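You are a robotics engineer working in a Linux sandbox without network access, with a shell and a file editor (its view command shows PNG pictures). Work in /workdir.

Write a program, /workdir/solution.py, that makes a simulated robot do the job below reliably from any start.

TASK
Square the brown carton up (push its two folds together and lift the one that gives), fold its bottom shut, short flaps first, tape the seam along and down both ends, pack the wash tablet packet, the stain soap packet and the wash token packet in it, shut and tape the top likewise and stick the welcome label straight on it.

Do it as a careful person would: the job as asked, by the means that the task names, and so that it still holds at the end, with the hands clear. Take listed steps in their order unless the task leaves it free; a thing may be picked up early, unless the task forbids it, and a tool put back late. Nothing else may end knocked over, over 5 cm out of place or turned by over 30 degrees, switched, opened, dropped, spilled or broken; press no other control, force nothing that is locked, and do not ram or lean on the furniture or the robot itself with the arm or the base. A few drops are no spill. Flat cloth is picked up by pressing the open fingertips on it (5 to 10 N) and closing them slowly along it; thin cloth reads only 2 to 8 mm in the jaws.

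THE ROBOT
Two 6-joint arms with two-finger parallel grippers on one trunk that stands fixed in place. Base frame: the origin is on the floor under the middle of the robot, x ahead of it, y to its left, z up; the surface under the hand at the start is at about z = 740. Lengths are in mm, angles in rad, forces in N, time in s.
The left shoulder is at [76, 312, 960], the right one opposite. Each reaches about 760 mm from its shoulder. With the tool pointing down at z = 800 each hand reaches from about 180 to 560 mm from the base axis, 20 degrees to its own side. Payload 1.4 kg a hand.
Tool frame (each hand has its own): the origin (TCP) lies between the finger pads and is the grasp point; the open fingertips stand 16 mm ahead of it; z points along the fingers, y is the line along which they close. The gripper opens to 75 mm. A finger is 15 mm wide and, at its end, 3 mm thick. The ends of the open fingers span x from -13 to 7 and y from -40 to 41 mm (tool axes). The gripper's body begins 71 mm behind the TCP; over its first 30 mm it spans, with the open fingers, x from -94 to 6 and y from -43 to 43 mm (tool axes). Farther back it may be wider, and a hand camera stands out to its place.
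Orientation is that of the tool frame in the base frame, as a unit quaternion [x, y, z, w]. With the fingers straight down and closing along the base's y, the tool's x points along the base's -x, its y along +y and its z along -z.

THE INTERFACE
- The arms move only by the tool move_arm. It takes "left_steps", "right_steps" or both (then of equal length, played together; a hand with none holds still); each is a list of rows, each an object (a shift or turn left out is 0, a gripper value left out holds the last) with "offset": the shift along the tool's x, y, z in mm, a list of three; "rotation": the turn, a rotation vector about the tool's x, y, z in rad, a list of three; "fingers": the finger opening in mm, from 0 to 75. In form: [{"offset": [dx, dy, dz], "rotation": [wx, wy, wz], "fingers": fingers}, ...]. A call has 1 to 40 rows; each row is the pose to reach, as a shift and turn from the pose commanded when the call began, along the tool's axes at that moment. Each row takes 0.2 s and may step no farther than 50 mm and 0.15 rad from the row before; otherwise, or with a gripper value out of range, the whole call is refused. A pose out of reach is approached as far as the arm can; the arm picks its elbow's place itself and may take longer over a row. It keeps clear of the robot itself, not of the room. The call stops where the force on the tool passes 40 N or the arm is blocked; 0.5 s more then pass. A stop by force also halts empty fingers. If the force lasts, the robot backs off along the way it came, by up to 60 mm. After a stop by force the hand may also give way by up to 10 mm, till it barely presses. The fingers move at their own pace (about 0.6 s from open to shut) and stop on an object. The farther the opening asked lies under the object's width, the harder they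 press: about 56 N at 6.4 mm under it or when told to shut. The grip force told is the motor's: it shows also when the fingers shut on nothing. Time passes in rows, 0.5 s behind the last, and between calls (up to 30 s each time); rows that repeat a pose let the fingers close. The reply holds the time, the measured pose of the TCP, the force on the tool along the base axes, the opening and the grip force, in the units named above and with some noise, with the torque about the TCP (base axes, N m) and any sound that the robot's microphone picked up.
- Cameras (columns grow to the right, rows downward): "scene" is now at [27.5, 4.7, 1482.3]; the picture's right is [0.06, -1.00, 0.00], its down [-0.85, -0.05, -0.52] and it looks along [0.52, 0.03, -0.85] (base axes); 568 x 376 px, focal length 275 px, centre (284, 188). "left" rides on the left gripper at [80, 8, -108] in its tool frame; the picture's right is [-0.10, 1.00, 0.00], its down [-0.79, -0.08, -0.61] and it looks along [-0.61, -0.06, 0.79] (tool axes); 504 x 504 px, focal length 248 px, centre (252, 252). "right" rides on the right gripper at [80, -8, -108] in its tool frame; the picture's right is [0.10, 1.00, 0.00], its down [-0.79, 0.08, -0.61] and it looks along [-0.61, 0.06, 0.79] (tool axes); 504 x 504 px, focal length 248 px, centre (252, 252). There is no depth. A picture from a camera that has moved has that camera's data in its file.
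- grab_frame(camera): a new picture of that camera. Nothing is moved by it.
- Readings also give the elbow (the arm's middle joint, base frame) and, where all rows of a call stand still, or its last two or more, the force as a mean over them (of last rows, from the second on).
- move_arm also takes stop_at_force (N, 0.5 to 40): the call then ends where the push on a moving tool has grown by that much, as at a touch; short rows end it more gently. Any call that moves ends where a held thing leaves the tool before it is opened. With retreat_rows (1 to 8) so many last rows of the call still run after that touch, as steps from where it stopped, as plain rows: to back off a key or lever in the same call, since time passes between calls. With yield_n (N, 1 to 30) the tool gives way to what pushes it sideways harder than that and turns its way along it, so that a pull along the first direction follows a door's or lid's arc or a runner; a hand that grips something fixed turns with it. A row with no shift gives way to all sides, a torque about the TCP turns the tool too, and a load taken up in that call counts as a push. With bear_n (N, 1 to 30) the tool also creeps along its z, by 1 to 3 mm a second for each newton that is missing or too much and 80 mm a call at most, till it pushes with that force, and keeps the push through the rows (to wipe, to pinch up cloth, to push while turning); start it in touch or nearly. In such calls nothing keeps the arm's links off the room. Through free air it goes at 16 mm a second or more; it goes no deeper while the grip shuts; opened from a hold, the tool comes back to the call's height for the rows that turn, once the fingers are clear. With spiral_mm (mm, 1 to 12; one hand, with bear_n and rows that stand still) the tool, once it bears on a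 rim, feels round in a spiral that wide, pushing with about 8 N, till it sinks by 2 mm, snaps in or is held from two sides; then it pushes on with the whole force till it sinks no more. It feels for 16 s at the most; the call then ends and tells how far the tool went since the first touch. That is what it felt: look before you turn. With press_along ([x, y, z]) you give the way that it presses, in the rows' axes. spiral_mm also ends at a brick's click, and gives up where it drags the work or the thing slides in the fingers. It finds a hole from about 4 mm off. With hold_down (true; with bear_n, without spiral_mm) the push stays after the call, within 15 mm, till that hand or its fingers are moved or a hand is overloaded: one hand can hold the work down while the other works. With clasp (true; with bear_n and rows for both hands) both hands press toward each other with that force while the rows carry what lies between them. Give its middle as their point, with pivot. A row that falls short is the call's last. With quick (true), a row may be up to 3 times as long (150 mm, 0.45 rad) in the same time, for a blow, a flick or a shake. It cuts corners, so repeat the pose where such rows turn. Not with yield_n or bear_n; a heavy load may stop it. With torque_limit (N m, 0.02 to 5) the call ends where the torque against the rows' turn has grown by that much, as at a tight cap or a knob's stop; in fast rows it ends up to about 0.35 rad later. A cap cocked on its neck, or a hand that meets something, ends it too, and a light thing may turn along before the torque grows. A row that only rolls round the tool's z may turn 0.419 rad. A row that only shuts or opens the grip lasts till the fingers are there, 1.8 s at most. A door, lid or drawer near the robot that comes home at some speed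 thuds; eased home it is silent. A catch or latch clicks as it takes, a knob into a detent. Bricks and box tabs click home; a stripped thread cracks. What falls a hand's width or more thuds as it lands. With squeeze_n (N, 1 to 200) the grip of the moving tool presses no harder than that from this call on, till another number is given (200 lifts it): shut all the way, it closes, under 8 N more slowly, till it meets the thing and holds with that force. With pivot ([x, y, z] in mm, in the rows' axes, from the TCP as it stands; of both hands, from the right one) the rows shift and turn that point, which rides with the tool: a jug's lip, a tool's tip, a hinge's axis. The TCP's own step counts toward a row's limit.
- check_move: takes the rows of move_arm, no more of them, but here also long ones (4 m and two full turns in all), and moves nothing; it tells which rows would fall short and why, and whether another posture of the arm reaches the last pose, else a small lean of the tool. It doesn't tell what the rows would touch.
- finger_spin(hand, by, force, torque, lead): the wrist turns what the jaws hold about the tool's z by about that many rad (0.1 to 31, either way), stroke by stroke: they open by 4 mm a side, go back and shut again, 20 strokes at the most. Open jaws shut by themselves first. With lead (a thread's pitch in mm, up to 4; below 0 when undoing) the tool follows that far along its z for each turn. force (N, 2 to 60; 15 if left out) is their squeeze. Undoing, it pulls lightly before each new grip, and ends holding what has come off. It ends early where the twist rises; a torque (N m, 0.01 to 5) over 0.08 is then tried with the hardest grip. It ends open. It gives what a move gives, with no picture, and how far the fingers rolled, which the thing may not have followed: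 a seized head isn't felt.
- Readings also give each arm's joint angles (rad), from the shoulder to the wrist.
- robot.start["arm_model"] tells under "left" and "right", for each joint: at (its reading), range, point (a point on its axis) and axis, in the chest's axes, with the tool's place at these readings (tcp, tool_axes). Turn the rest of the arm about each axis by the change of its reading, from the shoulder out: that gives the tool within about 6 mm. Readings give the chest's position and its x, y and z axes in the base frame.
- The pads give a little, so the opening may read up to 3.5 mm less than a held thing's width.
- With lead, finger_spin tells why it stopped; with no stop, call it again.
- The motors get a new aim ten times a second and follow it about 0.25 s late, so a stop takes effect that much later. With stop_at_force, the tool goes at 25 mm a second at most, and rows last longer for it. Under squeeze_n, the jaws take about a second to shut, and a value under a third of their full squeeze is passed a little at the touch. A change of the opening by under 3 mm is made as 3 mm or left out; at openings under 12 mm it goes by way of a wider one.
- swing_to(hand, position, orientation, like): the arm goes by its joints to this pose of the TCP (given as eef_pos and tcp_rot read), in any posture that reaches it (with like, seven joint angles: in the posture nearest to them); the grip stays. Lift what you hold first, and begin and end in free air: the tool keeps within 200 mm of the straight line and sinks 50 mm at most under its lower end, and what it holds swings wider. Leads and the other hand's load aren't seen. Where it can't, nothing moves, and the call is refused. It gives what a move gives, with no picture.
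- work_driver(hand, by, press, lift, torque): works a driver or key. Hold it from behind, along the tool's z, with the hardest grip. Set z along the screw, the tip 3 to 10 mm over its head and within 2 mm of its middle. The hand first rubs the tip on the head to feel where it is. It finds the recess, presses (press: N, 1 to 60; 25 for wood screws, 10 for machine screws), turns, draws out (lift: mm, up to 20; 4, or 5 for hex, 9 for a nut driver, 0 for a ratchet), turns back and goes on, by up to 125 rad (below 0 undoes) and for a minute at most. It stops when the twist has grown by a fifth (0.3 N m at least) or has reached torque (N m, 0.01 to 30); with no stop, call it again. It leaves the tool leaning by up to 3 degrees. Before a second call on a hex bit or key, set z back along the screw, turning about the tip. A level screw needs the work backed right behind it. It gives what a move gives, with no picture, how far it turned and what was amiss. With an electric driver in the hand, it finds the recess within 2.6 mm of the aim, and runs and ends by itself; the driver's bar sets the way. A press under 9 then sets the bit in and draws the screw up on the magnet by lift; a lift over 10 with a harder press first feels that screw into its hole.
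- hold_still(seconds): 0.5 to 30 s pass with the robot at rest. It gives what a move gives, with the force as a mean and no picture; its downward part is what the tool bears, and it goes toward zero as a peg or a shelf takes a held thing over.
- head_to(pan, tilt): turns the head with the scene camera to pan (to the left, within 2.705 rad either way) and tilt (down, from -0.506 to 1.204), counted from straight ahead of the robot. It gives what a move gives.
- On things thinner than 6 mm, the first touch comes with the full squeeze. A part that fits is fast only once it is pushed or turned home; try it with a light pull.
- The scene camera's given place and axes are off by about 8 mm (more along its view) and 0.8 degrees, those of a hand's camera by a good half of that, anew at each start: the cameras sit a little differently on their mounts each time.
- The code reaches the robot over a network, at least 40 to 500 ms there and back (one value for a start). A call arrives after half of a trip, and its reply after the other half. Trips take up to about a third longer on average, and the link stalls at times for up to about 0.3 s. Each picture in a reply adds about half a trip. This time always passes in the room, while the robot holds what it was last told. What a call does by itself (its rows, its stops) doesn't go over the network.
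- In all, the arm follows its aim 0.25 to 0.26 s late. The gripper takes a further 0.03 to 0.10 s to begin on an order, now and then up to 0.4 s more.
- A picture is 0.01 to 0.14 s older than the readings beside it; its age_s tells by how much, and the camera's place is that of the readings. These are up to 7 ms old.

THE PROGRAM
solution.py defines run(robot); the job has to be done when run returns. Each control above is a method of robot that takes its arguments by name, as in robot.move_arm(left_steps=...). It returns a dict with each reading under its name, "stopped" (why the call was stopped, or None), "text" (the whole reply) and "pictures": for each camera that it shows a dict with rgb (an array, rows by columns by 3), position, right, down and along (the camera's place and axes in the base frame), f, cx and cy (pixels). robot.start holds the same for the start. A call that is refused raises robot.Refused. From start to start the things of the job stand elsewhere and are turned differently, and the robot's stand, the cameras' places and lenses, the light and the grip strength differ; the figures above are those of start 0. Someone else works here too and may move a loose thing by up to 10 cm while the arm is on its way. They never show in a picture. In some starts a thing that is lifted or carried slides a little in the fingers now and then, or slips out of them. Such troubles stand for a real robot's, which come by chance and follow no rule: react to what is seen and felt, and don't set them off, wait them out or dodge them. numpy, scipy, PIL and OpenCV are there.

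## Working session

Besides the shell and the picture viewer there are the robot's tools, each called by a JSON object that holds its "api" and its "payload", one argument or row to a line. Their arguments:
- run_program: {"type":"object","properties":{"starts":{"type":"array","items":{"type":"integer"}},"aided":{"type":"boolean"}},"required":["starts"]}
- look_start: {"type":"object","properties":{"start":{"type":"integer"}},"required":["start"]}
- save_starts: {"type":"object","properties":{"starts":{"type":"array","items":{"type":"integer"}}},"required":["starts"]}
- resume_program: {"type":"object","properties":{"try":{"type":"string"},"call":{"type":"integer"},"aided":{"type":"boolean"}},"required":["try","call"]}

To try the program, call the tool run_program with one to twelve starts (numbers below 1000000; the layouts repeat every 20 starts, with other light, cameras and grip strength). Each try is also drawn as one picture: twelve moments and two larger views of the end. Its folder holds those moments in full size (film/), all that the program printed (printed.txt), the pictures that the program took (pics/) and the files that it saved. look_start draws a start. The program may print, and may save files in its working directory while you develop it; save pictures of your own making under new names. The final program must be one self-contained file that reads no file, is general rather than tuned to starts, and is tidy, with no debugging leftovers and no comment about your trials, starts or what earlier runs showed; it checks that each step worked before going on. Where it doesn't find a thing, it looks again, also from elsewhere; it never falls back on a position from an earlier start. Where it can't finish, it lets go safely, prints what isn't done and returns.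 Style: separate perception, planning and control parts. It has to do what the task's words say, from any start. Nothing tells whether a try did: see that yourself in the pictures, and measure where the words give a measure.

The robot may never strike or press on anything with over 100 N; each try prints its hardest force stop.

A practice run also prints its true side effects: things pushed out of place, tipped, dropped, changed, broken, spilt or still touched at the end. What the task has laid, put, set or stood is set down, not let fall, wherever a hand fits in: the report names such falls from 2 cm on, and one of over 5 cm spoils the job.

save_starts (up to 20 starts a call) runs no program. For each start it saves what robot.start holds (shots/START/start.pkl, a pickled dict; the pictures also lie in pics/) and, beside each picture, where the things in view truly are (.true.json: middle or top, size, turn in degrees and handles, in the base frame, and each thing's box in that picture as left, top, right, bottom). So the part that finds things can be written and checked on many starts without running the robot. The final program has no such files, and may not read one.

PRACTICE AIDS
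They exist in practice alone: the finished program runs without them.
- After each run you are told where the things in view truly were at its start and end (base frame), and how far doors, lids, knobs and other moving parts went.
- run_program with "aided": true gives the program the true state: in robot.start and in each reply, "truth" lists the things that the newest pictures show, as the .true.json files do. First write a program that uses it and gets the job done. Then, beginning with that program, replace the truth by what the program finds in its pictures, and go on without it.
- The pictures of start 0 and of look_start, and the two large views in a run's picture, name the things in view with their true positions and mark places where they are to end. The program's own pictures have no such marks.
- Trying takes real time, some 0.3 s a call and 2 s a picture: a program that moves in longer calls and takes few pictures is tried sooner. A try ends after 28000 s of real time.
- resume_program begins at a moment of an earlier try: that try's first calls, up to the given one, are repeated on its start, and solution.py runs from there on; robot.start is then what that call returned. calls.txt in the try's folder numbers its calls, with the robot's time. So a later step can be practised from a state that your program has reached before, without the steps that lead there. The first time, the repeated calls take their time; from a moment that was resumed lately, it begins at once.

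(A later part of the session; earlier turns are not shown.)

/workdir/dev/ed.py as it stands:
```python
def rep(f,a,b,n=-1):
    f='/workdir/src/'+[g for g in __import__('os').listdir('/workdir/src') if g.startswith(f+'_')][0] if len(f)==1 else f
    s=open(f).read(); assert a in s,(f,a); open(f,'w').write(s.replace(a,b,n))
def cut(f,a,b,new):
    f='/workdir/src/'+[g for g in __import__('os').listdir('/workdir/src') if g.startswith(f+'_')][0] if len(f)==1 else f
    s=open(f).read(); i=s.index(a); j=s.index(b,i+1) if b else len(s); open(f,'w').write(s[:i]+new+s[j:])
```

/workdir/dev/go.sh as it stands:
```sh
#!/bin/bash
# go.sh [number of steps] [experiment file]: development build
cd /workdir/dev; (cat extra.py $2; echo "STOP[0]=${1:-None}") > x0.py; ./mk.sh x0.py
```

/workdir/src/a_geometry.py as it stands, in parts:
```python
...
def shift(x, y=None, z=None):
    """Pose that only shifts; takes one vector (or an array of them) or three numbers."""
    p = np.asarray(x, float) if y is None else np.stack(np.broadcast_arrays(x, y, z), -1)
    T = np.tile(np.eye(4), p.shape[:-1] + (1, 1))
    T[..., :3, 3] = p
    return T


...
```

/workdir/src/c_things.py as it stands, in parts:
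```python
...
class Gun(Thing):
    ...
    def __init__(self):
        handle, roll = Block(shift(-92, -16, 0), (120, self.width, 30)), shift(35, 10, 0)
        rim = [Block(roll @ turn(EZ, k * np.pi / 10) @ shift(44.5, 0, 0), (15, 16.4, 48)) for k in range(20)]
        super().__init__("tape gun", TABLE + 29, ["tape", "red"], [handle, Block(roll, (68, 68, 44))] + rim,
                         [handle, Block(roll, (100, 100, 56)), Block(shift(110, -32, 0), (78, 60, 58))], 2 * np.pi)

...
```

```bash
cd /workdir; cat src/w_run.py src/r_job.py src/p_eyes.py
```

```text
class Job(PacketWork, TapeWork, LabelWork):
    """The steps in their order. Each checks its result and can be begun again after trouble."""

    def steps(self):
        packing = [("pack the " + packet.name, functools.partial(self.pack, packet)) for packet in PACKETS]
        return [("find the things", self.eyes.survey), ("make room", self.make_room),
                ("square the carton up", self.square_up), ("stand the carton up", self.stand_up),
                ("fold the bottom shut", self.fold_shut), ("tape the bottom", self.tape_seam),
                ("turn the carton over", self.turn_over), *packing,
                ("fold the top shut", self.fold_shut), ("tape the top", self.tape_seam),
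                ("put the tape gun back", self.return_gun), ("stick the label on", self.stick_label)]

    def make_room(self):
        self.stations = Stations(self.scene, self.arms, self.carton)
        self.clear_packets()

    def attempt(self, name, step):
        """Do a step, beginning it again after trouble. Returns whether it is done."""
        for again in range(4):
            try:
                if again:
                    self.recover()
                if self.stations and set(self.eyes.review()) & set(PACKETS):
                    self.clear_packets()
                step()
                return True
            except Exception as trouble:
                print("Trouble (%s): %s." % (name, trouble))
        return False

    def let_go(self):
        """Get the hands off the work and put down what they hold, but for the peeled label. Returns what they have lost."""
        control, lost = self.control, []
        for arm in self.arms:
            if arm.emptied():
                lost.append(arm.holding)
                arm.holding = None
            if clearance(arm.balls(), self.scene.blocks()) < 15:
                control.ease_off(arm, None if arm.holding else {arm: max(arm.width, 20)})
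        for arm in self.arms:
            if arm.holding not in (None, PEELED):
                with contextlib.suppress(Trouble):
                    control.travel(arm.other, rest_pose(arm.other))
                self.put_back(arm)
        return lost

    def recover(self):
        """Free the hands and look for the things again."""
        for thing in self.let_go():
            try:
                self.eyes.locate(thing)
            except Trouble:
                if thing is GUN:        # a packet may have fallen into the carton
                    raise
        if self.stations:
            pose = self.eyes.locate(self.carton)
            if self.carton.shape[[2, 4]].min() > 45 * DEG and not seam_taped(self.eyes.views, pose @ self.carton.middle()):
                for arm in self.arms:
                    self.gauge_long_flap(arm)

    def withdraw(self):
        """Leave the hands empty and clear of everything."""
        for action in (self.let_go, functools.partial(self.eyes.stand_back, rest_pose, OPEN)):
            try:
                action()
            except Exception as trouble:
                print("Trouble (clear the hands): %s." % trouble)


def run(robot):
    job = Job(robot)
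    steps = job.steps()
    while steps and job.attempt(*steps[0]):
        del steps[0]
    job.withdraw()
    print("Not done: %s." % ", ".join(name for name, _ in steps) if steps else "Done.")


# ======================================================================================================================
# The job
# ======================================================================================================================


class Worker:
    """What all steps share: the scene, the arms, the eyes, and ways of getting hands to a thing."""

    def __init__(self, robot):
        self.scene, self.carton = Scene(), Carton()
        self.control = Control(robot, self.scene)
        self.eyes = Eyes(self.control, self.carton)
        self.left, self.right = self.arms = self.control.arms
        self.stations = None
        self.taken_from = {}        # for each thing, the poses from which it has been picked up

    def around(self, *things):
        """The blocks to keep off while working on some things."""
        return self.scene.blocks(things + ("table",))

    def ways(self, moves, work, *things):
        return {move.arm: move.path(work, self.around(*things)) for move in moves}

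    def mark(self, moves, work, *things):
        return min(move.best(work, self.around(*things), None, HOPELESS)[0] for move in moves)

    def low_route(self, thing, goal):
        """The way of a small thing to a goal: just over the table or, if packets are in the way, just over them."""
        scene, start = self.scene, self.scene.poses[thing]
        low = (thing, self.carton) if self.carton.flat() else (thing,)
        way = shift(0, 0, 14) @ slide_route(thing, start, goal, self.around(*low), scene.table, 20)
        if clearance(carry_balls(way[1:-1], thing.balls()), self.around(*low)).min() < 5:
            way = shift(0, 0, 48) @ slide_route(thing, start, goal, self.around(*low, *PACKETS), scene.table, 20)
        return np.r_[start[None], way, goal[None]]

    def go_to_start(self, paths, opening):
        """Bring hands to where their paths begin; a hand that is in the way goes to rest first."""
        control = self.control
        for arm, path in paths.items():
            needed = arm.balls(arm.joints(path if arm.other not in paths else path[:1])).reshape(-1, 4)
            if ball_gap(needed, arm.other.balls()) < 40:
                control.travel(arm.other, rest_pose(arm.other))
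            control.travel(arm, path[0], opening)

    def take(self, arm, thing, pose):
        """Close a hand on a packet or the gun at a tool pose."""
        control = self.control
        control.follow({arm: pose}, 10)
        control.settle({arm: pose})
        control.grip([arm], 0, squeeze_n=thing.squeeze)
        if not -7 < arm.width - thing.width < 5:
            control.grip([arm], OPEN)
            control.lift([arm], 60)
            self.eyes.locate(thing)
            raise Trouble("the %s was missed" % thing.name)
        self.taken_from.setdefault(thing, []).append(self.scene.poses.pop(thing))
        meant, reached = inv(self.taken_from[thing][-1]) @ np.array([pose, arm.pose()])
        arm.holding, arm.grip = thing, moved_to(meant, [reached[0, 3], meant[1, 3], reached[2, 3]])     # the jaws centre it

    def set_down(self, arm, goal, opening):
        """Lower what a hand holds from just above a pose until it stands, and let go."""
        control, thing, pose = self.control, arm.holding, goal @ arm.grip
        control.settle({arm: shift(0, 0, 12) @ pose}, 3)
        control.follow({arm: shift(0, 0, -12) @ control.aim(arm)}, 5)
        if arm.emptied():
            raise Trouble("the %s has slipped out of the hand" % thing.name)
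        arm.holding, self.scene.poses[thing] = None, goal
        control.follow({arm: arm.pressing(pose, -EZ)}, 5)
        control.grip([arm], opening)

    def put_back(self, arm):
        """Lay what a hand holds down where it was picked up."""
        control, thing = self.control, arm.holding
        spot = self.taken_from[thing][-1]
        control.travel(arm, shift(0, 0, 70) @ spot @ arm.grip, step=25)
        control.follow({arm: shift(0, 0, 12) @ spot @ arm.grip}, 10)
        self.set_down(arm, spot, thing.opening)
        control.lift([arm], 70)
        self.eyes.confirm(thing, [arm])

    def carrying_mark(self, arm, thing, spot):
        """How easy it is for a hand to take a packet or the gun to a spot."""
        if gap_between(spot, self.scene.poses[thing])[0] == 0:
            return 1.0
        return self.mark([carrying_move(arm, thing, self.low_route(thing, spot))], HERE, thing)

    def carry_low(self, arm, thing, spot):
        """Take a packet or the gun to a spot, hardly lifting it."""
        def plan(pose):
            return self.ways([carrying_move(arm, thing, self.low_route(thing, spot))], HERE, thing)

        path = self.approach(thing, plan, thing.opening)[arm]
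        self.take(arm, thing, path[1])
        self.control.follow({arm: np.r_[path[2:-2], [shift(0, 0, 14) @ spot @ arm.grip]]}, 15)
        self.set_down(arm, spot, thing.opening)
        self.control.lift([arm], 60)

    def approach(self, thing, plan, opening=0.0):
        """Go to the start of the paths that plan(pose of the thing) gives, and see that the thing is still there."""
        for _ in range(4):
            pose = self.scene.poses[thing]
            paths = plan(pose)
            self.go_to_start(paths, opening)
            if not self.eyes.glance(thing, paths):
                self.eyes.locate(thing)
            elif np.less(gap_between(pose, self.scene.poses[thing]), (10, 0.09)).all():
                return {arm: self.scene.poses[thing] @ inv(pose) @ path for arm, path in paths.items()}
        raise Trouble("the %s does not stay where it is seen" % thing.name)


def part(paths, which):
    return {arm: path[which] for arm, path in paths.items()}


def dragging(arm, path, load):
    """Commands that press the fingertips down along a path and overcome the friction of what they drag."""
    ahead = unit(np.gradient(place(path @ TIP), axis=0) + 1e-6)
    return np.r_[arm.pressing(path[:1], -load * EZ), arm.pressing(path, load * (0.5 * ahead - EZ))]


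class Eyes:
    """Takes the pictures that perception needs and keeps the scene up to date."""

    def __init__(self, control, carton):
        self.control, self.scene, self.carton = control, control.scene, carton
        self.views = []         # those of the latest glance

    def survey(self):
        """Look at the table from many postures, calibrate the arms and cameras by that, and find all things."""
        control, scene = self.control, self.scene
        self.stand_back(rest_pose, OPEN)
        control.note(control.robot.head_to(pan=0, tilt=1.05))
        overview = control.view()
        hand_views, postures = {arm: [] for arm in control.arms}, {arm: [] for arm in control.arms}
        for arm in control.arms:
            for q in survey_postures(arm, scene):
                control.travel(arm, arm.pose(q))
                hand_views[arm].append(control.view(arm))
                postures[arm].append(arm.q)
            control.travel(arm, rest_pose(arm))
        camera, errors, agreement = calibrate([overview], hand_views, postures)
        if agreement < 0.25:
            raise Trouble("the cameras' pictures do not agree with each other")
        overview.put(overview.pose @ camera)
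        for arm in control.arms:
            vars(arm).update(vars(adjusted(arm, errors[arm])))
            for view, q in zip(hand_views[arm], postures[arm]):
                view.put(arm.pose(q) @ arm.camera)
        views = hand_views[control.left] + hand_views[control.right]
        scene.table = find_table(overview)
        marks = {thing: find([overview], thing, scene.table) for thing in [self.carton] + PACKETS}
        common, camera, _ = level_frame(overview, views, {thing: found[0] for thing, found in marks.items() if found})
        for arm in control.arms:
            arm.base = common @ arm.base
        for view in views:
            view.put(common @ view.pose)
        overview.put(common @ overview.pose @ camera)
        control.scene_camera, scene.table = overview.pose, find_table(overview)
        scene.unseen = scene.sides(scene.table[:, 1].min(), scene.table[:, 1].max())
        for thing in [LEAFLET, LABEL, GUN, self.carton] + PACKETS:
            if not any(self.update(thing, [first] + [v for v in [overview] + views if v is not first]) for first in [overview] + views):
                raise Trouble("the %s is not to be found" % thing.name)

    def stand_back(self, where, opening=None):
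        """Take both hands to their places; the higher one goes first, unless the other is in its way."""
        first, second = sorted(self.control.arms, key=lambda arm: -arm.tip()[2])
        for arm, excuses in ((first, [Trouble]), (second, []), (first, [])):
            if np.linalg.norm(place(where(arm)) - place(arm.pose())) > 40:
                with contextlib.suppress(*excuses):
                    self.control.travel(arm, where(arm), None if arm.holding else opening)

    def update(self, thing, views):
        """Fit one thing to the views. False if they do not show it."""
        scene = self.scene
        behind, last = scene.outlines([thing]), scene.poses.get(thing)
        found = find(views, thing, scene.table, behind, last)
        mark = found[2] if found else 1.5
        if thing in PACKETS and mark < 1.8:
            rolled = thing.rolled()
            better = find(views, rolled, scene.table, behind, None if last is None else shift(0, 0, rolled.level - thing.level) @ last)
            if better and better[2] > mark + 0.15:
                found = better
                vars(thing).update(vars(rolled))
        if found:
            scene.poses[thing] = found[0]
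            thing.reshape(found[1])
        return bool(found)

    def glance(self, thing, arms):
        """Look for a thing with the scene camera and with some hands, as they stand."""
        self.views = [self.control.view()] + [self.control.view(arm) for arm in arms]
        return self.update(thing, self.views)

    def gauge_grip(self, arm):
        """See how the thing in a hand sits between its pads now."""
        thing, arm.holding = arm.holding, None      # so that it is not taken to hide itself
        views = [self.control.view(), self.control.view(arm)]
        arm.holding, arm.grip = thing, seen_grip(views, thing, arm.pose(), arm.grip)

    def tell_stance(self):
        """Find the carton whose one seam is taped, and see which way up it is."""
        scene, carton = self.scene, self.carton
        self.stand_back(watch_pose)
        views = [self.control.view()] + [self.control.view(arm) for arm in self.control.arms]
        shape, scene.poses[carton] = half_shut(views, scene.table, scene.outlines([carton]), facing_ahead(scene.poses[carton]))
        vars(carton).update(vars(shape))

    def review(self):
        """Find anew the small things that are no longer where they were seen last. Returns them."""
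        scene, view = self.scene, self.control.view()
        moved = [thing for thing in PACKETS + [GUN] if thing in scene.poses and gone(view, thing, scene.poses[thing], scene.outlines([thing]))]
        for thing in moved:
            self.locate(thing)
        return moved

    def confirm(self, thing, arms):
        """Look again at a thing that has just been handled."""
        if not self.glance(thing, arms):
            self.locate(thing)

    def locate(self, thing):
        """Get the arms out of the way and find a thing; look from other places if that fails."""
        arms = [arm for arm in self.control.arms if not arm.holding]
        for where in (watch_pose, rest_pose) if thing is self.carton else (rest_pose, watch_pose):
            self.stand_back(where)
            if self.glance(thing, arms if where is watch_pose else []):
                return self.scene.poses[thing]
        for arm in arms:
            for q in survey_postures(arm, self.scene, 3):
                self.control.travel(arm, arm.pose(q))
                if self.glance(thing, [arm]):
                    return self.scene.poses[thing]
            self.control.travel(arm, rest_pose(arm))
        raise Trouble("the %s is not to be found" % thing.name)
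```

```bash
cd /workdir/dev; python3 - <<'E'
from ed import *
rep('c',"shift(44.5, 0, 0), (15, 16.4, 48))","shift(46.5, 0, 0), (15, 16.4, 48))")
E
./go.sh; cat d.sh l.sh; time N=4 W=400 ./d.sh 20 17 19 21 22 2>&1 | tail -30
```

```text
#!/bin/bash
# d.sh "steps" starts...: dry runs on two cores
S="$1"; shift; printf '%s\n' "$@" | OMP_NUM_THREADS=1 OPENBLAS_NUM_THREADS=1 xargs -P2 -I{} sh -c "python3 /workdir/dev/p4.py '$S' {} 2>&1 | tail -${N:-8} | paste -s | tr -s ' \t' ' ' | cut -c1-${W:-330}" | sort -k2 -n
#!/bin/bash
# l.sh [regex] [run glob]: log of the latest run
R=$(ls -d /workdir/runs/${2:-*} | tail -1); grep -E "${1:-.}" $R/log.txt | grep -v -E '^\s+[~^]+$' | cut -c1-${W:-190}; cp $R/film.png /tmp/f.png
 J=Job(Spy(Fake(shot(st)))); S=J.scene; t=tdict(lay.truth(st).values()) ~~~~^^^^ File "<string>", line 2878, in shot FileNotFoundError: [Errno 2] No such file or directory: '/workdir/shots/21/start.pkl'
 J=Job(Spy(Fake(shot(st)))); S=J.scene; t=tdict(lay.truth(st).values()) ~~~~^^^^ File "<string>", line 2878, in shot FileNotFoundError: [Errno 2] No such file or directory: '/workdir/shots/22/start.pkl'
 == 17 [460 520 90] [360 380 93] [500 400 150] gun [ 594 -373 -17] [ 495 -400 -107] calls 428
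 [496 314 84] [323 449 148] [420 400 175] gun [ 334 -411 14] [ 345 -400 44] FAIL stick the label on the left hand has no posture for the step path<lay_label<stick_label<<module> calls 396
real	0m35.406s
user	1m1.205s
sys	0m1.623s
```

```bash
cd /workdir; cat src/s_carton.py
```

```text
BENT = 35 * DEG        # a long flap that leans in this far can be pressed flat from above


class CartonWork(Worker):
    """Squaring, turning and folding the carton."""

    def slide_flat(self):
        """Slide the flat carton to where both hands can get at its folds."""
        carton, goal = self.carton, self.stations.flat

        def plan(pose):
            route = slide_route(carton, pose, goal, self.around(carton), self.scene.table)
            route = route[:max(3, np.searchsorted(np.maximum.accumulate(gap_between(pose, route)[1]), 50 * DEG))]
            moves = max(flat_sliding_moves(self.arms, route), key=lambda pair: self.mark(pair, HERE, carton))
            return self.ways(moves, HERE, carton)

        for _ in range(6):
            pose = self.scene.poses[carton]
            if np.less(gap_between(pose, goal), (45, 0.2)).all() and self.mark(squaring_moves(self.arms), pose, carton) > 0:
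                return
            paths = self.approach(carton, plan)
            self.control.follow(part(paths, 1), 10)
            self.control.follow({arm: dragging(arm, path[1:-1], 6) for arm, path in paths.items()}, 10)
            self.control.lift(self.arms)
            self.scene.poses[carton] = ridden(self.scene.poses[carton], paths, 1, -2)
            self.eyes.confirm(carton, self.arms)

    def square_up(self):
        """Open the flat carton into a tube."""
        carton, height = self.carton, 6.5       # the fingertip has to meet the fold's edge, neither under nor over it
        for _ in range(7):
            if carton.flat():
                self.slide_flat()
            if carton.shape[0] >= 58 * DEG:
                return
            height += self.lift_fold(height)
            self.eyes.locate(carton)
        raise Trouble("the carton does not open")

    def lift_fold(self, height):
        """Push the two folds together, lift the one that gives, and take it far enough over that the tube stays open.

        Returns by how much higher the fingertip should meet a flat carton that has not opened.
        """
        carton, control, (left, right) = self.carton, self.control, self.arms
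        corner = carton.shape[0]
        paths = self.approach(carton, lambda pose: self.ways(squaring_moves(self.arms, corner), pose, carton))
        pose, angles, lifting = self.scene.poses[carton], squaring_angles(corner), Contact(right)
        outward, hinge = pose[:3, 0], carry(pose, [(LONG - SHORT * np.cos(corner)) / 2, 0, 0])
        control.follow(part(paths, 1), 10)
        control.follow({arm: arm.pressing(path[1], -3 * EZ) for arm, path in paths.items()}, 6)
        bar = shift(0, 0, left.tip()[2] - TABLE) @ paths[left][3]
        arc = shift(0, 0, right.tip()[2] - TABLE + height - 3) @ paths[right][3:]
        barring = shift(14 * -outward + 3 * EZ) @ bar, shift(3 * EZ) @ bar, *[left.pressing(bar, -3 * EZ)] * 3
        for held, gap in zip(barring, (14, 10, 6, 2, -5)):
            control.follow({left: held, right: lifting.command(shift(gap * outward) @ arc[0])}, 6)
            lifting.learn(0.8 * (gap > 0))

        def push(k, force, rise=0.0, step=8.0):
            slope = min(angles[k], 90 * DEG) / 2.5
            inward = -np.cos(slope) * outward - np.sin(slope) * EZ
            control.follow({left: left.pressing(bar, 0.7 * force * outward - 4 * EZ),
                            right: lifting.command(shift(0, 0, rise) @ arc[k], force * inward)}, step)
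            lifting.learn(0.6 if angles[k] < 40 * DEG else 0.2)

        def span():
            return np.linalg.norm(left.tip() - right.tip())

        def overshot():
            return np.hypot((right.tip() - hinge) @ outward, right.tip()[2] - TABLE) < SHORT - 16

        def start_opening():
            """Lift the fold of the flat carton under a hard push. The folds come nearer to each other only if it opens."""
            for force in (3, 6, 9):
                push(0, force)
            if overshot():
                return -2.5
            shut = span()
            for force, rise in ((12, 4), (13, 12), (14, 22)):
                push(0, force, rise)
            for force in (14, 20):
                push(1, force)
                push(2, 9)
                if span() < shut - 3:
                    return -1.5 * overshot()
            return 2.0

        higher = start_opening() if carton.flat() else 0.0
        if higher:
            push(0, 6, 4)
            push(0, 0, 4)
            carton.expect(corner=(8, 10))
        else:
            for k in range(3 if carton.flat() else 0, len(angles)):
                push(k, np.interp(angles[k], np.array([30, 45, 60]) * DEG, [9, 5, 4]))
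            for k in np.flatnonzero(angles > 70 * DEG)[-2::-1]:
                push(k, 0, step=12)
            carton.expect(corner=(75, 10))
        control.follow({arm: shift(-arm.side * 35 * outward + 25 * EZ) @ arm.pose() for arm in self.arms}, 10)
        self.scene.poses[carton] = pose @ shift(SHORT / 2 * (np.cos(carton.shape[0]) - np.cos(corner)), 0, 0)
        return higher

    def clasp(self, goal, spin):
        """Take the carton between both hands to a place, spinning it about the line between them."""
        carton, control = self.carton, self.control
        paths = self.approach(carton, lambda pose: self.ways(clasp_moves(self.arms, carton, pose, goal, spin)[0], HERE, carton))

        def squeezing(which):
            return {arm: arm.pressing(path[which], 9 * unit(place(paths[arm.other][which] @ TIP) - place(path[which] @ TIP)) + EZ)
                    for arm, path in paths.items()}

        control.follow(part(paths, 1), 15)
        control.settle(part(paths, 1), 3)
        control.follow(part(paths, 2), 8)
        control.follow(squeezing(2), 4)
        control.follow(squeezing(np.s_[3:-3]), 12, 0.08)
        control.follow(squeezing(-3), 5)
        control.follow(part(paths, np.s_[-3:-1]), 6)
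        control.follow(part(paths, -1), 15)
        self.scene.poses[carton] = goal

    def shift_shut(self, goal):
        """Take the shut carton to a place, or as far toward it as the hands can turn it at once."""
        carton, pose = self.carton, self.scene.poses[self.carton]
        stages = blend(pose, nearest_like(goal, pose), np.array([1, 0.7, 0.5, 0.3]))
        marks = [self.mark(clasp_moves(self.arms, carton, pose, stage, 0)[0], HERE, carton) for stage in stages]
        self.clasp(stages[np.argmax(np.minimum(marks, 0.1))], 0)
        self.eyes.confirm(carton, self.arms)

    def stand_up(self):
        """Tip the open tube so that its bottom flaps point up."""
        carton, scene = self.carton, self.scene
        if carton.stance == "lying":
            self.square_up()
            self.tip_up()
        self.eyes.stand_back(watch_pose)
        shapes = [Carton("lying", 70)] + [Carton("on flaps", corner) for corner in (102, 116)]      # seen from its other end
        seen = likeliest(self.control.view(), shapes, scene.table, scene.outlines([carton]))
        carton.stance = seen.stance
        carton.expect(corner=(seen.shape[0] / DEG, 10), long=(0, 4), short=(0, 4))
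        self.eyes.locate(carton)
        if carton.stance == "lying":
            raise Trouble("the carton did not stand up")

    def tip_up(self):
        """Lift the lying tube by its near upper flap, over its far edge, until it stands."""
        carton, control, station = self.carton, self.control, self.stations.crosswise["on flaps"]

        def plan(pose):
            goals = [shift(-share * max(station[0, 3] - 315, 0), 0, 0) @ station for share in (0, 0.5, 1)]
            moves = [tipping_move(arm, carton, tipped(carton, facing_right(pose), goal)) for goal in goals for arm in self.arms]
            marks = [self.mark([move], HERE, carton) - 0.1 * (k // 2) for k, move in enumerate(moves)]
            plan.goal = goals[np.argmax(marks) // 2]
            return self.ways([moves[np.argmax(marks)]], HERE, carton)

        (arm, path), = self.approach(carton, plan, 44).items()
        level = np.flatnonzero(gap_between(path[0], path)[1] < 0.1)[-1]
        control.settle({arm: path[0]})
        control.follow({arm: path[1]}, 10)
        control.settle({arm: path[1]})
        control.grip([arm], 20)
        control.follow({arm: path[2:level + 1]}, 8)
        control.grip([arm], 0, squeeze_n=200)
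        control.follow({arm: path[level:-1]}, 10, 0.06)
        control.grip([arm], 50)
        control.follow({arm: path[-1]})
        self.scene.poses[carton] = plan.goal

    def turn_over(self):
        """Stand the carton on its taped bottom; if it slips in the hands, it may come to rest on an end wall first."""
        carton, station = self.carton, self.stations.flipping
        for _ in range(4):
            self.eyes.tell_stance()
            if carton.stance == "on bottom":
                return
            spin = np.pi if carton.stance == "on flaps" else np.pi / 2
            for least in (0.3, -0.1, -0.5, -1):
                pose = self.scene.poses[carton]
                if self.mark(clasp_moves(self.arms, carton, pose, nearest_like(station, pose), spin)[0], HERE, carton) > least:
                    break
                self.shift_shut(station)
            self.clasp(nearest_like(station, self.scene.poses[carton]), spin)
        raise Trouble("the carton does not turn over")

    def turn_by_flap(self, goal):
        """Take the carton to a place by one of its upright long flaps."""
        carton, control = self.carton, self.control

        def plan(pose):
            route = slide_route(carton, pose, nearest_like(goal, pose), self.around(carton), self.scene.table)
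            moves = [flap_carrying_move(arm, carton, route) for arm in self.arms]
            return self.ways([max(moves, key=lambda move: self.mark([move], HERE, carton))], HERE, carton)

        (arm, path), = self.approach(carton, plan, 50).items()
        control.follow({arm: path[1]}, 12)
        control.settle({arm: path[1]})
        control.grip([arm], 0, squeeze_n=200)
        control.follow({arm: shift(0, 0, 3) @ path[1:-1]}, 12, 0.08)
        control.settle({arm: path[-2]})
        control.grip([arm], 50)
        control.follow({arm: path[-1]})
        self.scene.poses[carton] = path[-2] @ inv(path[1]) @ self.scene.poses[carton]
        self.eyes.locate(carton)

    def bring(self, goal, moves, facing):
        """See to it that the standing carton is near a station and that some moves can be done on it."""
        carton = self.carton
        for _ in range(4):
            pose = self.scene.poses[carton]
            distance, angle = gap_between(pose, nearest_like(goal, pose))
            if distance < 40 and angle < 0.15 and (self.mark(moves, facing(pose) @ carton.middle(), carton)
                                                   > self.mark(moves, goal @ carton.middle(), carton) - 0.25):
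                return
            if carton.shape[[1, 3]].max() < 20 * DEG:
                self.turn_by_flap(goal)
            else:
                self.shift_shut(goal)

    def crosswise(self):
        self.bring(self.stations.crosswise[self.carton.stance], crosswise_moves(self.arms, self.carton.stance), facing_right)

    def true_up(self):
        """Make the standing tube square, so that its short flaps fit between the long walls."""
        carton, control = self.carton, self.control

        def plan(pose):
            route = blend(facing_right(pose), self.stations.crosswise[carton.stance], np.linspace(0, 1, 4))
            return self.ways(truing_moves(self.arms, route, np.linspace(carton.shape[0], past_square, 4)), HERE, carton)

        for _ in range(4):
            skew = np.pi / 2 - carton.shape[0]
            if abs(skew) < 5.5 * DEG:
                return
            past_square = np.pi / 2 + np.clip(skew, -10 * DEG, 10 * DEG)
            paths = self.approach(carton, plan, 50)
            control.follow(part(paths, 1), 12)
            control.settle(part(paths, 1))
            control.grip(self.arms, 0, squeeze_n=200)
            control.follow(part(paths, np.s_[2:-1]), 10, 0.08)
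            control.settle(part(paths, -2), 2.5)
            control.grip(self.arms, 50)
            control.follow(part(paths, -1))
            self.scene.poses[carton] = nearest_like(self.stations.crosswise[carton.stance], self.scene.poses[carton])
            carton.expect(corner=(90, 8))
            self.eyes.locate(carton)

    def lengthwise(self):
        self.bring(self.stations.lengthwise[self.carton.stance], closing_moves(self.arms), facing_ahead)

    def fold_shut(self):
        """Fold the upper flaps in, the short ones first; each of them only if it still stands."""
        carton = self.carton
        if carton.shape[[2, 4]].min() < 45 * DEG:
            self.crosswise()
            if carton.stance == "on flaps":
                self.true_up()
            self.fold_short_flaps()
        for arm in self.arms:
            self.lengthwise()
            if carton.shape[self.long_flap(arm)] < BENT:
                self.fold_long_flap(arm)

    def long_flap(self, arm):
        """The number in the carton's shape of the long flap on a hand's side."""
        return 1 if arm.side * self.scene.poses[self.carton][0, 0] > 0 else 3

    def fold_short_flaps(self):
        """Fold both short flaps in and pinch them against their walls, so that they spring back no higher than level."""
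        carton, control = self.carton, self.control
        paths = self.approach(carton, lambda pose: self.ways(short_flap_moves(self.arms), facing_right(pose) @ carton.middle(), carton), 60)
        left_way = facing_right(self.scene.poses[carton])[:3, 0] * -1

        def deep(inset, up=0.0):
            return {arm: shift(arm.side * (18 - inset) * left_way + up * EZ) @ path[-1] for arm, path in paths.items()}

        control.follow(part(paths, 1), 10)
        control.settle(part(paths, 1), 3)
        control.follow(part(paths, np.s_[2:]), 6)
        control.follow(deep(10, -6), 2, fingers=dict.fromkeys(self.arms, (60, 40)), squeeze_n=15)
        control.follow(deep(3, -10), 2, fingers=dict.fromkeys(self.arms, (40, 30)))
        for opening in (18, 11, 32):
            control.grip(self.arms, opening)
        control.follow(deep(15), 4, fingers=dict.fromkeys(self.arms, (32, 55)), squeeze_n=200)
        control.follow(deep(15, 70), 8)
        control.follow(deep(15, 125), 15)
        carton.expect(corner=(89, 3), long=(0, 4), short=(90, 12))
        self.eyes.locate(carton)
        if not short_flaps_in(self.eyes.views[0], facing_right(self.scene.poses[carton]) @ carton.middle()):
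            carton.expect(short=(0, 20))
            raise Trouble("a short flap has not stayed down")

    def fold_long_flap(self, arm):
        """Bend the long flap on a hand's side deep in; it springs back about half way."""
        carton, control = self.carton, self.control
        paths = self.approach(carton, lambda pose: self.ways(long_flap_moves(arm), facing_ahead(pose) @ carton.middle(), carton))
        push, back, work = paths[arm], paths[arm.other], facing_ahead(self.scene.poses[carton]) @ carton.middle()
        outward, hinge = arm.side * work[:3, 1], carry(work, [0, arm.side * (SHORT + BOARD) / 2, LONG_HINGE])
        control.follow({arm: push[1], arm.other: blend(back[0], back[1], 0.9)}, 10)
        control.settle({arm: push[1], arm.other: back[1]}, 3)
        force, backing = 2.5, 1.0
        for _ in range(30):     # each hand pushes only square to the card, so that it does not slide on it
            inward, up = (hinge - arm.tip()) @ outward, (arm.tip() - hinge)[2]
            angle = np.arctan2(inward, up) + 12 * DEG
            if angle > 99 * DEG or force > 11:
                break
            way, along = -np.cos(angle) * outward - np.sin(angle) * EZ, np.cos(angle) * EZ - np.sin(angle) * outward
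            tip = hinge + np.clip(np.hypot(inward, up), 44, 53) * along
            hand = moved_to(blend(push[1], push[-1], np.clip(angle / (90 * DEG), 0, 1)), tip) @ inv(TIP)
            control.follow({arm: arm.pressing(hand, force * way),
                            arm.other: arm.other.pressing(back[1], (backing + 1.2 * force * np.cos(angle)) * outward - EZ)}, 7)
            force = max(force + 0.13 * (tip - arm.tip()) @ way, 0)
            backing += 0.1 * (place(back[1] @ TIP) - arm.other.tip()) @ outward
        control.follow({arm: shift(0, 0, 4) @ arm.pose(), arm.other: back[0]}, 8)
        control.follow({arm: [shift(y * outward + z * EZ) @ push[-1] for y, z in ((3, 25), (21, 55), (48, 85))]}, 10)
        flap = self.long_flap(arm)
        carton.shape[flap], carton.doubt[flap] = 48 * DEG, 10 * DEG
        self.eyes.confirm(carton, self.arms)
        if self.gauge_long_flap(arm) < BENT:
            raise Trouble("a long flap has not stayed bent")

    def gauge_long_flap(self, arm):
        """Note how far the latest pictures show the long flap on a hand's side to be folded."""
        carton, flap = self.carton, self.long_flap(arm)
        carton.shape[flap] = long_flap_fold(self.eyes.views, carton, self.scene.poses[carton], flap, self.scene.outlines([carton]))
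        return carton.shape[flap]


def nearest_like(goal, pose):
    """Of the carton's two like poses at a goal, the one that is turned least from a pose."""
    return goal if goal[:2, 0] @ pose[:2, 0] > 0 else goal @ turn(EZ, np.pi)


def facing_ahead(pose):
    """Of the carton's two like poses, the one whose x points away from the robot."""
    return pose if pose[0, 0] > 0 else pose @ turn(EZ, np.pi)


def facing_right(pose):
    return pose if pose[1, 0] < 0 else pose @ turn(EZ, np.pi)


def ridden(pose, paths, first, last):
    """Where a thing gets to that lies under the fingertips of both hands while they go along their paths."""
    def line(k):
        a, b = (place(path[k] @ TIP) for path in paths.values())
        return frame((a + b) / 2, EZ, b - a)
    return line(last) @ inv(line(first)) @ pose
```

```bash
cd /workdir; cat src/v_label.py src/j_stations.py; cat dev/p4.py; ls shots
```

```text
class LabelWork(CartonWork):
    """Putting the label on the shut carton."""
    roll = None             # of the right hand about its fingers, from the feeder to the carton
    label_place = None      # on the carton, once the label has been laid there

    def stick_label(self):
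        if self.label_place is None:
            if not self.right.holding:
                spot, self.roll = labelling_spot(self.right, self.carton, self.scene)
                for _ in range(5):
                    pose = self.scene.poses[self.carton]
                    if not np.less(gap_between(pose, nearest_like(spot, pose)), (20, 0.1)).all():
                        self.shift_shut(spot)
                self.peel_label(self.roll)
            self.lay_label(self.roll)
        self.smooth_label()

    def letting_go(self, path):
        """The room that the right hand needs at the end of its path with the label."""
        return np.concatenate(self.right.balls(self.right.joints(path[5:]))) + [0, 0, 0, 10]

    def label_spot(self, pose, roll):
        """Of the places for the label on the carton at a pose, the one where both hands have the most room."""
        arm, move, blocks = self.right, laying_move(self.right, roll), self.around(self.carton)

        def mark(spot):
            laying, way = move.best(spot, blocks, None, HOPELESS)
            held = self.letting_go(spot @ move.paths[way])
            return min(laying, dabbing_move(self.left, [(0, -10, 0)]).best(spot, blocks, held, HOPELESS)[0])

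        return max(pose @ self.carton.middle() @ LABEL_SPOTS, key=mark)

    def peel_label(self, roll):
        """Pinch the label's end, led by the hand's own camera, and draw it off the feeder."""
        control, arm = self.control, self.right
        path = self.approach(LABEL, lambda pose: self.ways([peeling_move(arm, roll)], pose, LABEL), 34)[arm]
        label = self.scene.poses[LABEL]
        path = inv(label) @ path
        for pose in path[:2]:
            control.follow({arm: label @ pose}, 8)
            seen = sighted(control.view(arm), LABEL, label)
            label = label if seen is None else seen
            control.settle({arm: label @ pose}, 1.2)
        control.follow({arm: [control.aim(arm)] * 5}, fingers={arm: (34, 6)}, squeeze_n=200)
        control.grip([arm], 0)
        control.follow({arm: label @ path[2:]}, 8)
        far_end = carry(label, [(x, y, 0) for x in np.linspace(-30, 30, 7) for y in np.linspace(20, 50, 4)])
        if colour_share([control.view(arm)], far_end, ["white"]) > 0.5:
            raise Trouble("the label has stayed on its feeder")
        arm.holding, arm.grip = PEELED, label_pinch(BITE - LABEL.size[1] / 2, 0, -DROOP, roll)

    def lay_label(self, roll):
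        """Lay the label on the carton, and pin it there with the left hand while the right one lets go."""
        carton, control, (left, right) = self.carton, self.control, self.arms
        path = self.approach(carton, lambda pose: self.ways([laying_move(right, roll)], self.label_spot(pose, roll), carton), None)[right]
        spot = self.label_spot(self.scene.poses[carton], roll)
        pin = dabbing_move(left, [(0, 35, 0), (0, 12, 0), (0, -10, 0)]).path(spot, self.around(carton), self.letting_go(path))
        control.settle({right: path[0]})
        right.holding, self.label_place = None, inv(self.scene.poses[carton]) @ spot
        control.follow({right: control.corrected(right, path[1])}, 6)
        control.follow({right: path[2:6]}, 5)
        control.travel(left, pin[0], 0)
        control.follow({left: dabs(left, pin[1:-1], 7)[:-1]}, 14)
        control.follow({right: shift(0, 0, 5) @ path[5]}, 3, fingers={right: (0, 12)})
        control.follow({right: path[6]}, 5)
        control.lift([left], 45)

    def find_label(self):
        """The label's pose on the carton."""
        carton, scene = self.carton, self.scene
        self.eyes.locate(carton)
        spot = scene.poses[carton] @ self.label_place
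        found = find(self.eyes.views, PEELED, scene.table, scene.outlines([carton]), spot)
        if found is None or gap_between(found[0], spot)[0] > 60:
            raise Trouble("the label is not on the carton")
        return found[0]

    def smooth_label(self):
        """Press the whole label down, from its middle outward, and see that it lies straight."""
        arm, control = self.left, self.control
        spots = [(x, y, 0) for x in (0, -26, 26) for y in np.linspace(49, -49, 7)]
        path = dabbing_move(arm, spots).path(self.find_label(), self.around(self.carton), arm.other.balls())
        control.travel(arm, path[0], 0)
        control.follow({arm: np.r_[dabs(arm, path[1:-1], 7), path[-1:]]}, 14)
        askew = wrap(yaw_of(self.find_label()) - yaw_of(self.scene.poses[self.carton]), np.pi / 2)
        if abs(askew) > 8 * DEG:
            print("The label lies %.0f degrees askew." % abs(askew / DEG))


def dabs(arm, poses, force):
    """Commands that press the fingertips down at one pose after the other."""
    above, pressed = shift(0, 0, 12) @ poses, arm.pressing(poses, -force * EZ)
    return np.stack([above, above, pressed, pressed, pressed, above], 1).reshape(-1, 4, 4)


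class Stations:
    """The places on the table where the steps are best done, chosen by reach and by the room between the other things."""

    def __init__(self, scene, arms, carton):
        self.table, self.arms = scene.table, arms
        self.fixed = scene.blocks(PACKETS + [carton, "table"])
        self.taken = []                 # balls of the carton and the hands in the planned steps
        self.lengthwise, self.crosswise = {}, {}
        for stance in ("on flaps", "on bottom"):
            box = Carton(stance, 90)
            moves = closing_moves(arms)
            self.lengthwise[stance] = self.choose(box, np.arange(-45, -4, 5), [m.within(box.middle()) for m in moves], flat_pose(390, 30, 0, -0.3))
            moves = crosswise_moves(arms, stance)
            self.crosswise[stance] = self.choose(box, [-90, -80, -100], [m.within(box.middle()) for m in moves],
                                                 moved_to(inv(ACROSS), place(self.lengthwise[stance])))
        beside = moved_to(inv(ACROSS), place(self.crosswise["on flaps"]) - (SHORT / 2) * EY)
        tube, shut = Carton("lying", 76), Carton("on flaps", 90, 90)
        tipping = tipped(tube, shift(-55, 0, 0), shift(-55, 0, 0))
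        self.flat = self.choose(carton, [-90, -80, -100, -70, -110], squaring_moves(arms) + [tipping_move(arms[0], tube, tipping)],
                                beside, overhang=35)
        self.taken += [carry_balls(self.flat @ pose, tube.balls()) for pose in tipping]
        moves, swept = clasp_moves(arms, shut, HERE, HERE, np.pi)
        self.flipping = self.choose(shut, [0, -10, 10], moves, moved_to(HERE, place(self.lengthwise["on flaps"])))
        self.taken.append(carry_balls(self.flipping, swept))
        route = slide_route(carton, scene.poses[carton], self.flat, self.fixed, self.table)
        taken = np.concatenate(self.taken + [carry_balls(route, carton.balls()).reshape(-1, 4)])
        taken = taken[taken[:, 2] - taken[:, 3] < TABLE + 90]
        self.taken = taken[np.unique(taken // 8, axis=0, return_index=True)[1]]

    def choose(self, thing, yaws, moves, near, overhang=8):
        mark, spot = carton_spot(thing, yaws, moves, near, self.table, self.fixed, overhang=overhang)
        if mark <= HOPELESS:
            raise Trouble("there is no place on the table for one of the steps")
        self.taken += [carry_balls(spot, bounds(thing).balls(40))] + [move.balls(move.path(spot, self.fixed)) for move in moves]
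        return spot


def bounds(thing):
    centres = thing.balls()[:, :3]
    return Block(shift((centres.min(0) + centres.max(0)) / 2), np.ptp(centres, axis=0))


def carton_spot(carton, yaws, moves, near, table, blocks, taken=None, overhang=8):
    """Mark and pose of the best place for doing some moves on the carton, not far from another place."""
    x, y, yaw = (column[:, 0] for column in grid(np.arange(290, 500, 12), np.arange(-120, 200, 15), yaws))
    spots, hull = flat_pose(x, y, carton.level, yaw * DEG), bounds(carton)
    spots = spots[inside(table, carry(spots, hull.corners())).min(1) > -overhang]
    cost = (-crowding(clearance(carry_balls(spots, hull.balls(40)), blocks, taken), 30) + np.abs(wrap(yaw_of(spots) - yaw_of(near), np.pi)) / 3
            + np.linalg.norm((place(spots) - place(near))[:, :2], axis=1) / 800)
    mark, best = best_station(spots, cost, moves, blocks)
    return mark, spots[best]


def labelling_spot(arm, carton, scene):
    """Where the shut carton is to stand for its label, clear of the hand at the feeder, and the roll of that hand."""
    label, plans = scene.poses[LABEL], [(HOPELESS, 0, None)]
    for roll in ROLLS:
        peeling, laying = peeling_move(arm, roll), laying_move(arm, roll)
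        mark, way = peeling.best(label, scene.blocks([LABEL, carton, "table"]), None, HOPELESS)
        anywhere = Move(arm, carton.middle() @ LABEL_SPOTS[:, None, None] @ laying.paths, laying.cost, 12, room=laying.room)
        ease, spot = carton_spot(carton, np.arange(-105, 61, 15), [anywhere], scene.poses[carton], scene.table,
                                 scene.blocks([carton, "table"]), peeling.balls(label @ peeling.paths[way]))
        plans.append((min(mark, ease), roll, spot))
    _, roll, spot = max(plans, key=lambda plan: plan[0])
    if spot is None:
        raise Trouble("there is no place for labelling the carton")
    return spot, roll


def regrip_spot(arm, scene, taken, getting_there):
    """Where to lay the gun, turned round, so that the hand can take it in the grip for taping."""
    now = scene.poses[GUN]
    x, y, yaw = (column[:, 0] for column in grid(np.arange(220, 520, 25), np.arange(-600, -200, 25), np.arange(-165, 166, 15)))
    spots = flat_pose(x, y, GUN.level, yaw_of(now) + yaw * DEG)
    spots = spots[(inside(scene.table, carry(spots, GUN.hull()[:, :3])).min(1) > 15) & (wielding_move(arm).ease(spots)[1][:, 0] > 0)]
    others = scene.blocks([GUN, "table"] + [thing for thing in scene.poses if isinstance(thing, Carton)])
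    midway = blend(now, spots[:, None], [0.25, 0.5, 0.75])
    gaps = np.minimum(clearance(carry_balls(spots, GUN.hull()), others, taken), 10 + clearance(carry_balls(midway, GUN.hull()), others).min(1))
    distance, angle = gap_between(now, spots)
    moves = [wielding_move(arm), carrying_move(arm, GUN, HERE[None]).also_at(now, others)]
    mark, best = best_station(spots, -crowding(gaps, 35) + distance / 700 + angle / 8, moves, others, getting_there)
    if mark <= HOPELESS:
        raise Trouble("there is no place to turn the tape gun round")
    return spots[best]


def parking_spot(arm, packet, scene, stations, getting_there):
    """The nearest place where a packet is out of the way and easy to take from above; None if it cannot be carried to any."""
    now = scene.poses[packet]
    x, y, yaw = (column[:, 0] for column in grid(np.arange(200, 560, 20), np.arange(140, 600, 20), np.arange(-75, 91, 15)))
    spots = flat_pose(x, y, packet.level, yaw_of(now) + yaw * DEG)
    spots = np.r_[now[None], spots[inside(scene.table, place(spots)) > 65]]
    hull, others = Block(np.eye(4), packet.size).balls(50), scene.blocks([packet, "table"])
    gaps = clearance(carry_balls(spots, hull), others, stations.taken)
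    distance, angle = gap_between(now, spots)
    cost = -crowding(gaps, 35) + 0.45 * (distance > 0) + distance / 700 + angle / 5
    moves = [picking_move(arm, packet), carrying_move(arm, packet, HERE[None]).also_at(now, others)]
    carton = bounds(Carton("on bottom", 90)).grown(15).carried(stations.crosswise["on bottom"])
    mark, best = best_station(spots, cost, moves, others + [carton], getting_there)
    return spots[best] if mark > HOPELESS else None


def dragging_route(arm, packet, scene):
    """The straight way along which a packet that cannot be gripped is best drawn to where it can."""
    now, others = scene.poses[packet], scene.blocks([packet, "table"])
    dx, dy = (column[:, 0] for column in grid(np.arange(-150, 61, 15), np.arange(-150, 151, 15)))
    spots = (shift(dx, dy, 0) @ now)[np.hypot(dx, dy) > 30]
    spots = spots[inside(scene.table, place(spots)) > 50]
    routes = np.array([blend(now, spot, np.linspace(0, 1, 7)) for spot in spots])
    gaps = clearance(carry_balls(routes[:, 2:], Block(np.eye(4), packet.size).balls(30)), others).min(1)
    tipping = np.abs(unit(place(spots) - place(now)) @ now[:3, 1]) * packet.size[2] / packet.size[1]
    cost = gap_between(now, spots)[0] / 300 + np.maximum(tipping - 0.6, 0) - crowding(gaps, 12)
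    mark, best = best_station(spots, cost, [carrying_move(arm, packet, HERE[None])], others)
    if mark <= HOPELESS:
        raise Trouble("the %s cannot be got at" % packet.name)
    return routes[best]


exec(open('/workdir/dev/base.py').read())
import lay
_take=Worker.take
def _t(s,arm,thing,pose):
    w=thing.width; thing.width=0
    try: _take(s,arm,thing,pose)
    finally: thing.width=w; s.control.robot._r.w[arm.name]=w; arm.width=w
Worker.take=_t; Arm.sag=lambda s,q:0; Contact.command=lambda s,g,f=None:g; Contact.learn=lambda s,g=0:0
Arm.pressing=lambda s,T,f,at=None:T
Stroke.heard=lambda s,k:0 if k=='snap' else CALLS[0]
short_flaps_in=shows_inside=lambda *a:True; long_flap_fold=lambda *a:46*DEG; sighted=lambda *a:None; colour_share=lambda *a:0; gone=lambda *a:False
likeliest=lambda v,c,*a:c[1]; seam_taped=lambda *a:sys._getframe(1).f_code.co_name!='turn_over'; find=lambda v,t,tb,b,last:(last,0,2)
_cl=Job.clasp; FL=[0]
def cl(s,goal,spin): _cl(s,goal,spin); FL[0]|=spin>0
Job.clasp=cl; half_shut=lambda v,t,b,last:(Carton('on bottom',90) if FL[0] else Carton('on flaps',90,90),last)
seen_grip=lambda v,t,h,g:g
_lf=Job.lift_fold
def lf(s,h):
    sp=np.linalg.norm; _lf(s,h)
    s.carton.expect(corner=(76,10)); return 0
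Job.lift_fold=lf
def job_of(st):
    J=Job(Spy(Fake(shot(st)))); S=J.scene; t=tdict(lay.truth(st).values())
    for f in glob.glob('/workdir/dev/k/known%d.pkl'%st): t={**pickle.load(open(f,'rb')),**t}
    f=sorted(glob.glob(f'/workdir/runs/*_start{st}/ck_survey*.pkl')+glob.glob(f'/workdir/runs/*_start{st}/ck_1-find*.pkl'))
    if f:
        O=load_job(f[-1],None)[0]; S.table=O.scene.table; S.poses={(J.carton if isinstance(k,Carton) else k):v for k,v in O.scene.poses.items()}
    else:
        V,t=pickle.load(open(f'/workdir/dev/k/v{st}.pkl','rb')); S.table=find_table(V['scene'][0])
        S.poses=true_things(t); S.poses[J.carton]=moved_to(true_pose(t['carton']),carry(true_pose(t['carton']),[75,0,-2]))
    S.unseen=S.sides(S.table[:,1].min(),S.table[:,1].max())
    if S.poses[LABEL][0,1]<0: S.poses[LABEL]=S.poses[LABEL]@turn(EZ,np.pi)
    J.eyes.update=lambda *a:True; J.control.view=lambda a=None:None
    return J
if __name__=='__main__':
  for st in map(int,sys.argv[2:]):
    J=job_of(st); print('\n==',st,end=' '); J.eyes.stand_back(rest_pose,OPEN)
    for name,step in J.steps()[1:int(sys.argv[1])]:
        t0=time.time()
        try: step()
        except Trouble as e:
            import traceback; print('  FAIL',name,e,'<'.join(f.name for f in traceback.extract_tb(e.__traceback__)[::-1] if f.name!='g')); break
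        if time.time()-t0>15: print('  ',name,'%.0fs'%(time.time()-t0))
        if name=='tape the bottom': print('   gun',*[xyy(T) for T in J.taken_from[GUN]])
        if name=='make room': print('  ',*[xyy(J.scene.poses[p]) for p in PACKETS])
    print('   calls',CALLS[0]); CALLS[0]=0
0
1
10
11
12
13
14
15
16
17
18
19
2
3
4
5
6
7
8
9
```

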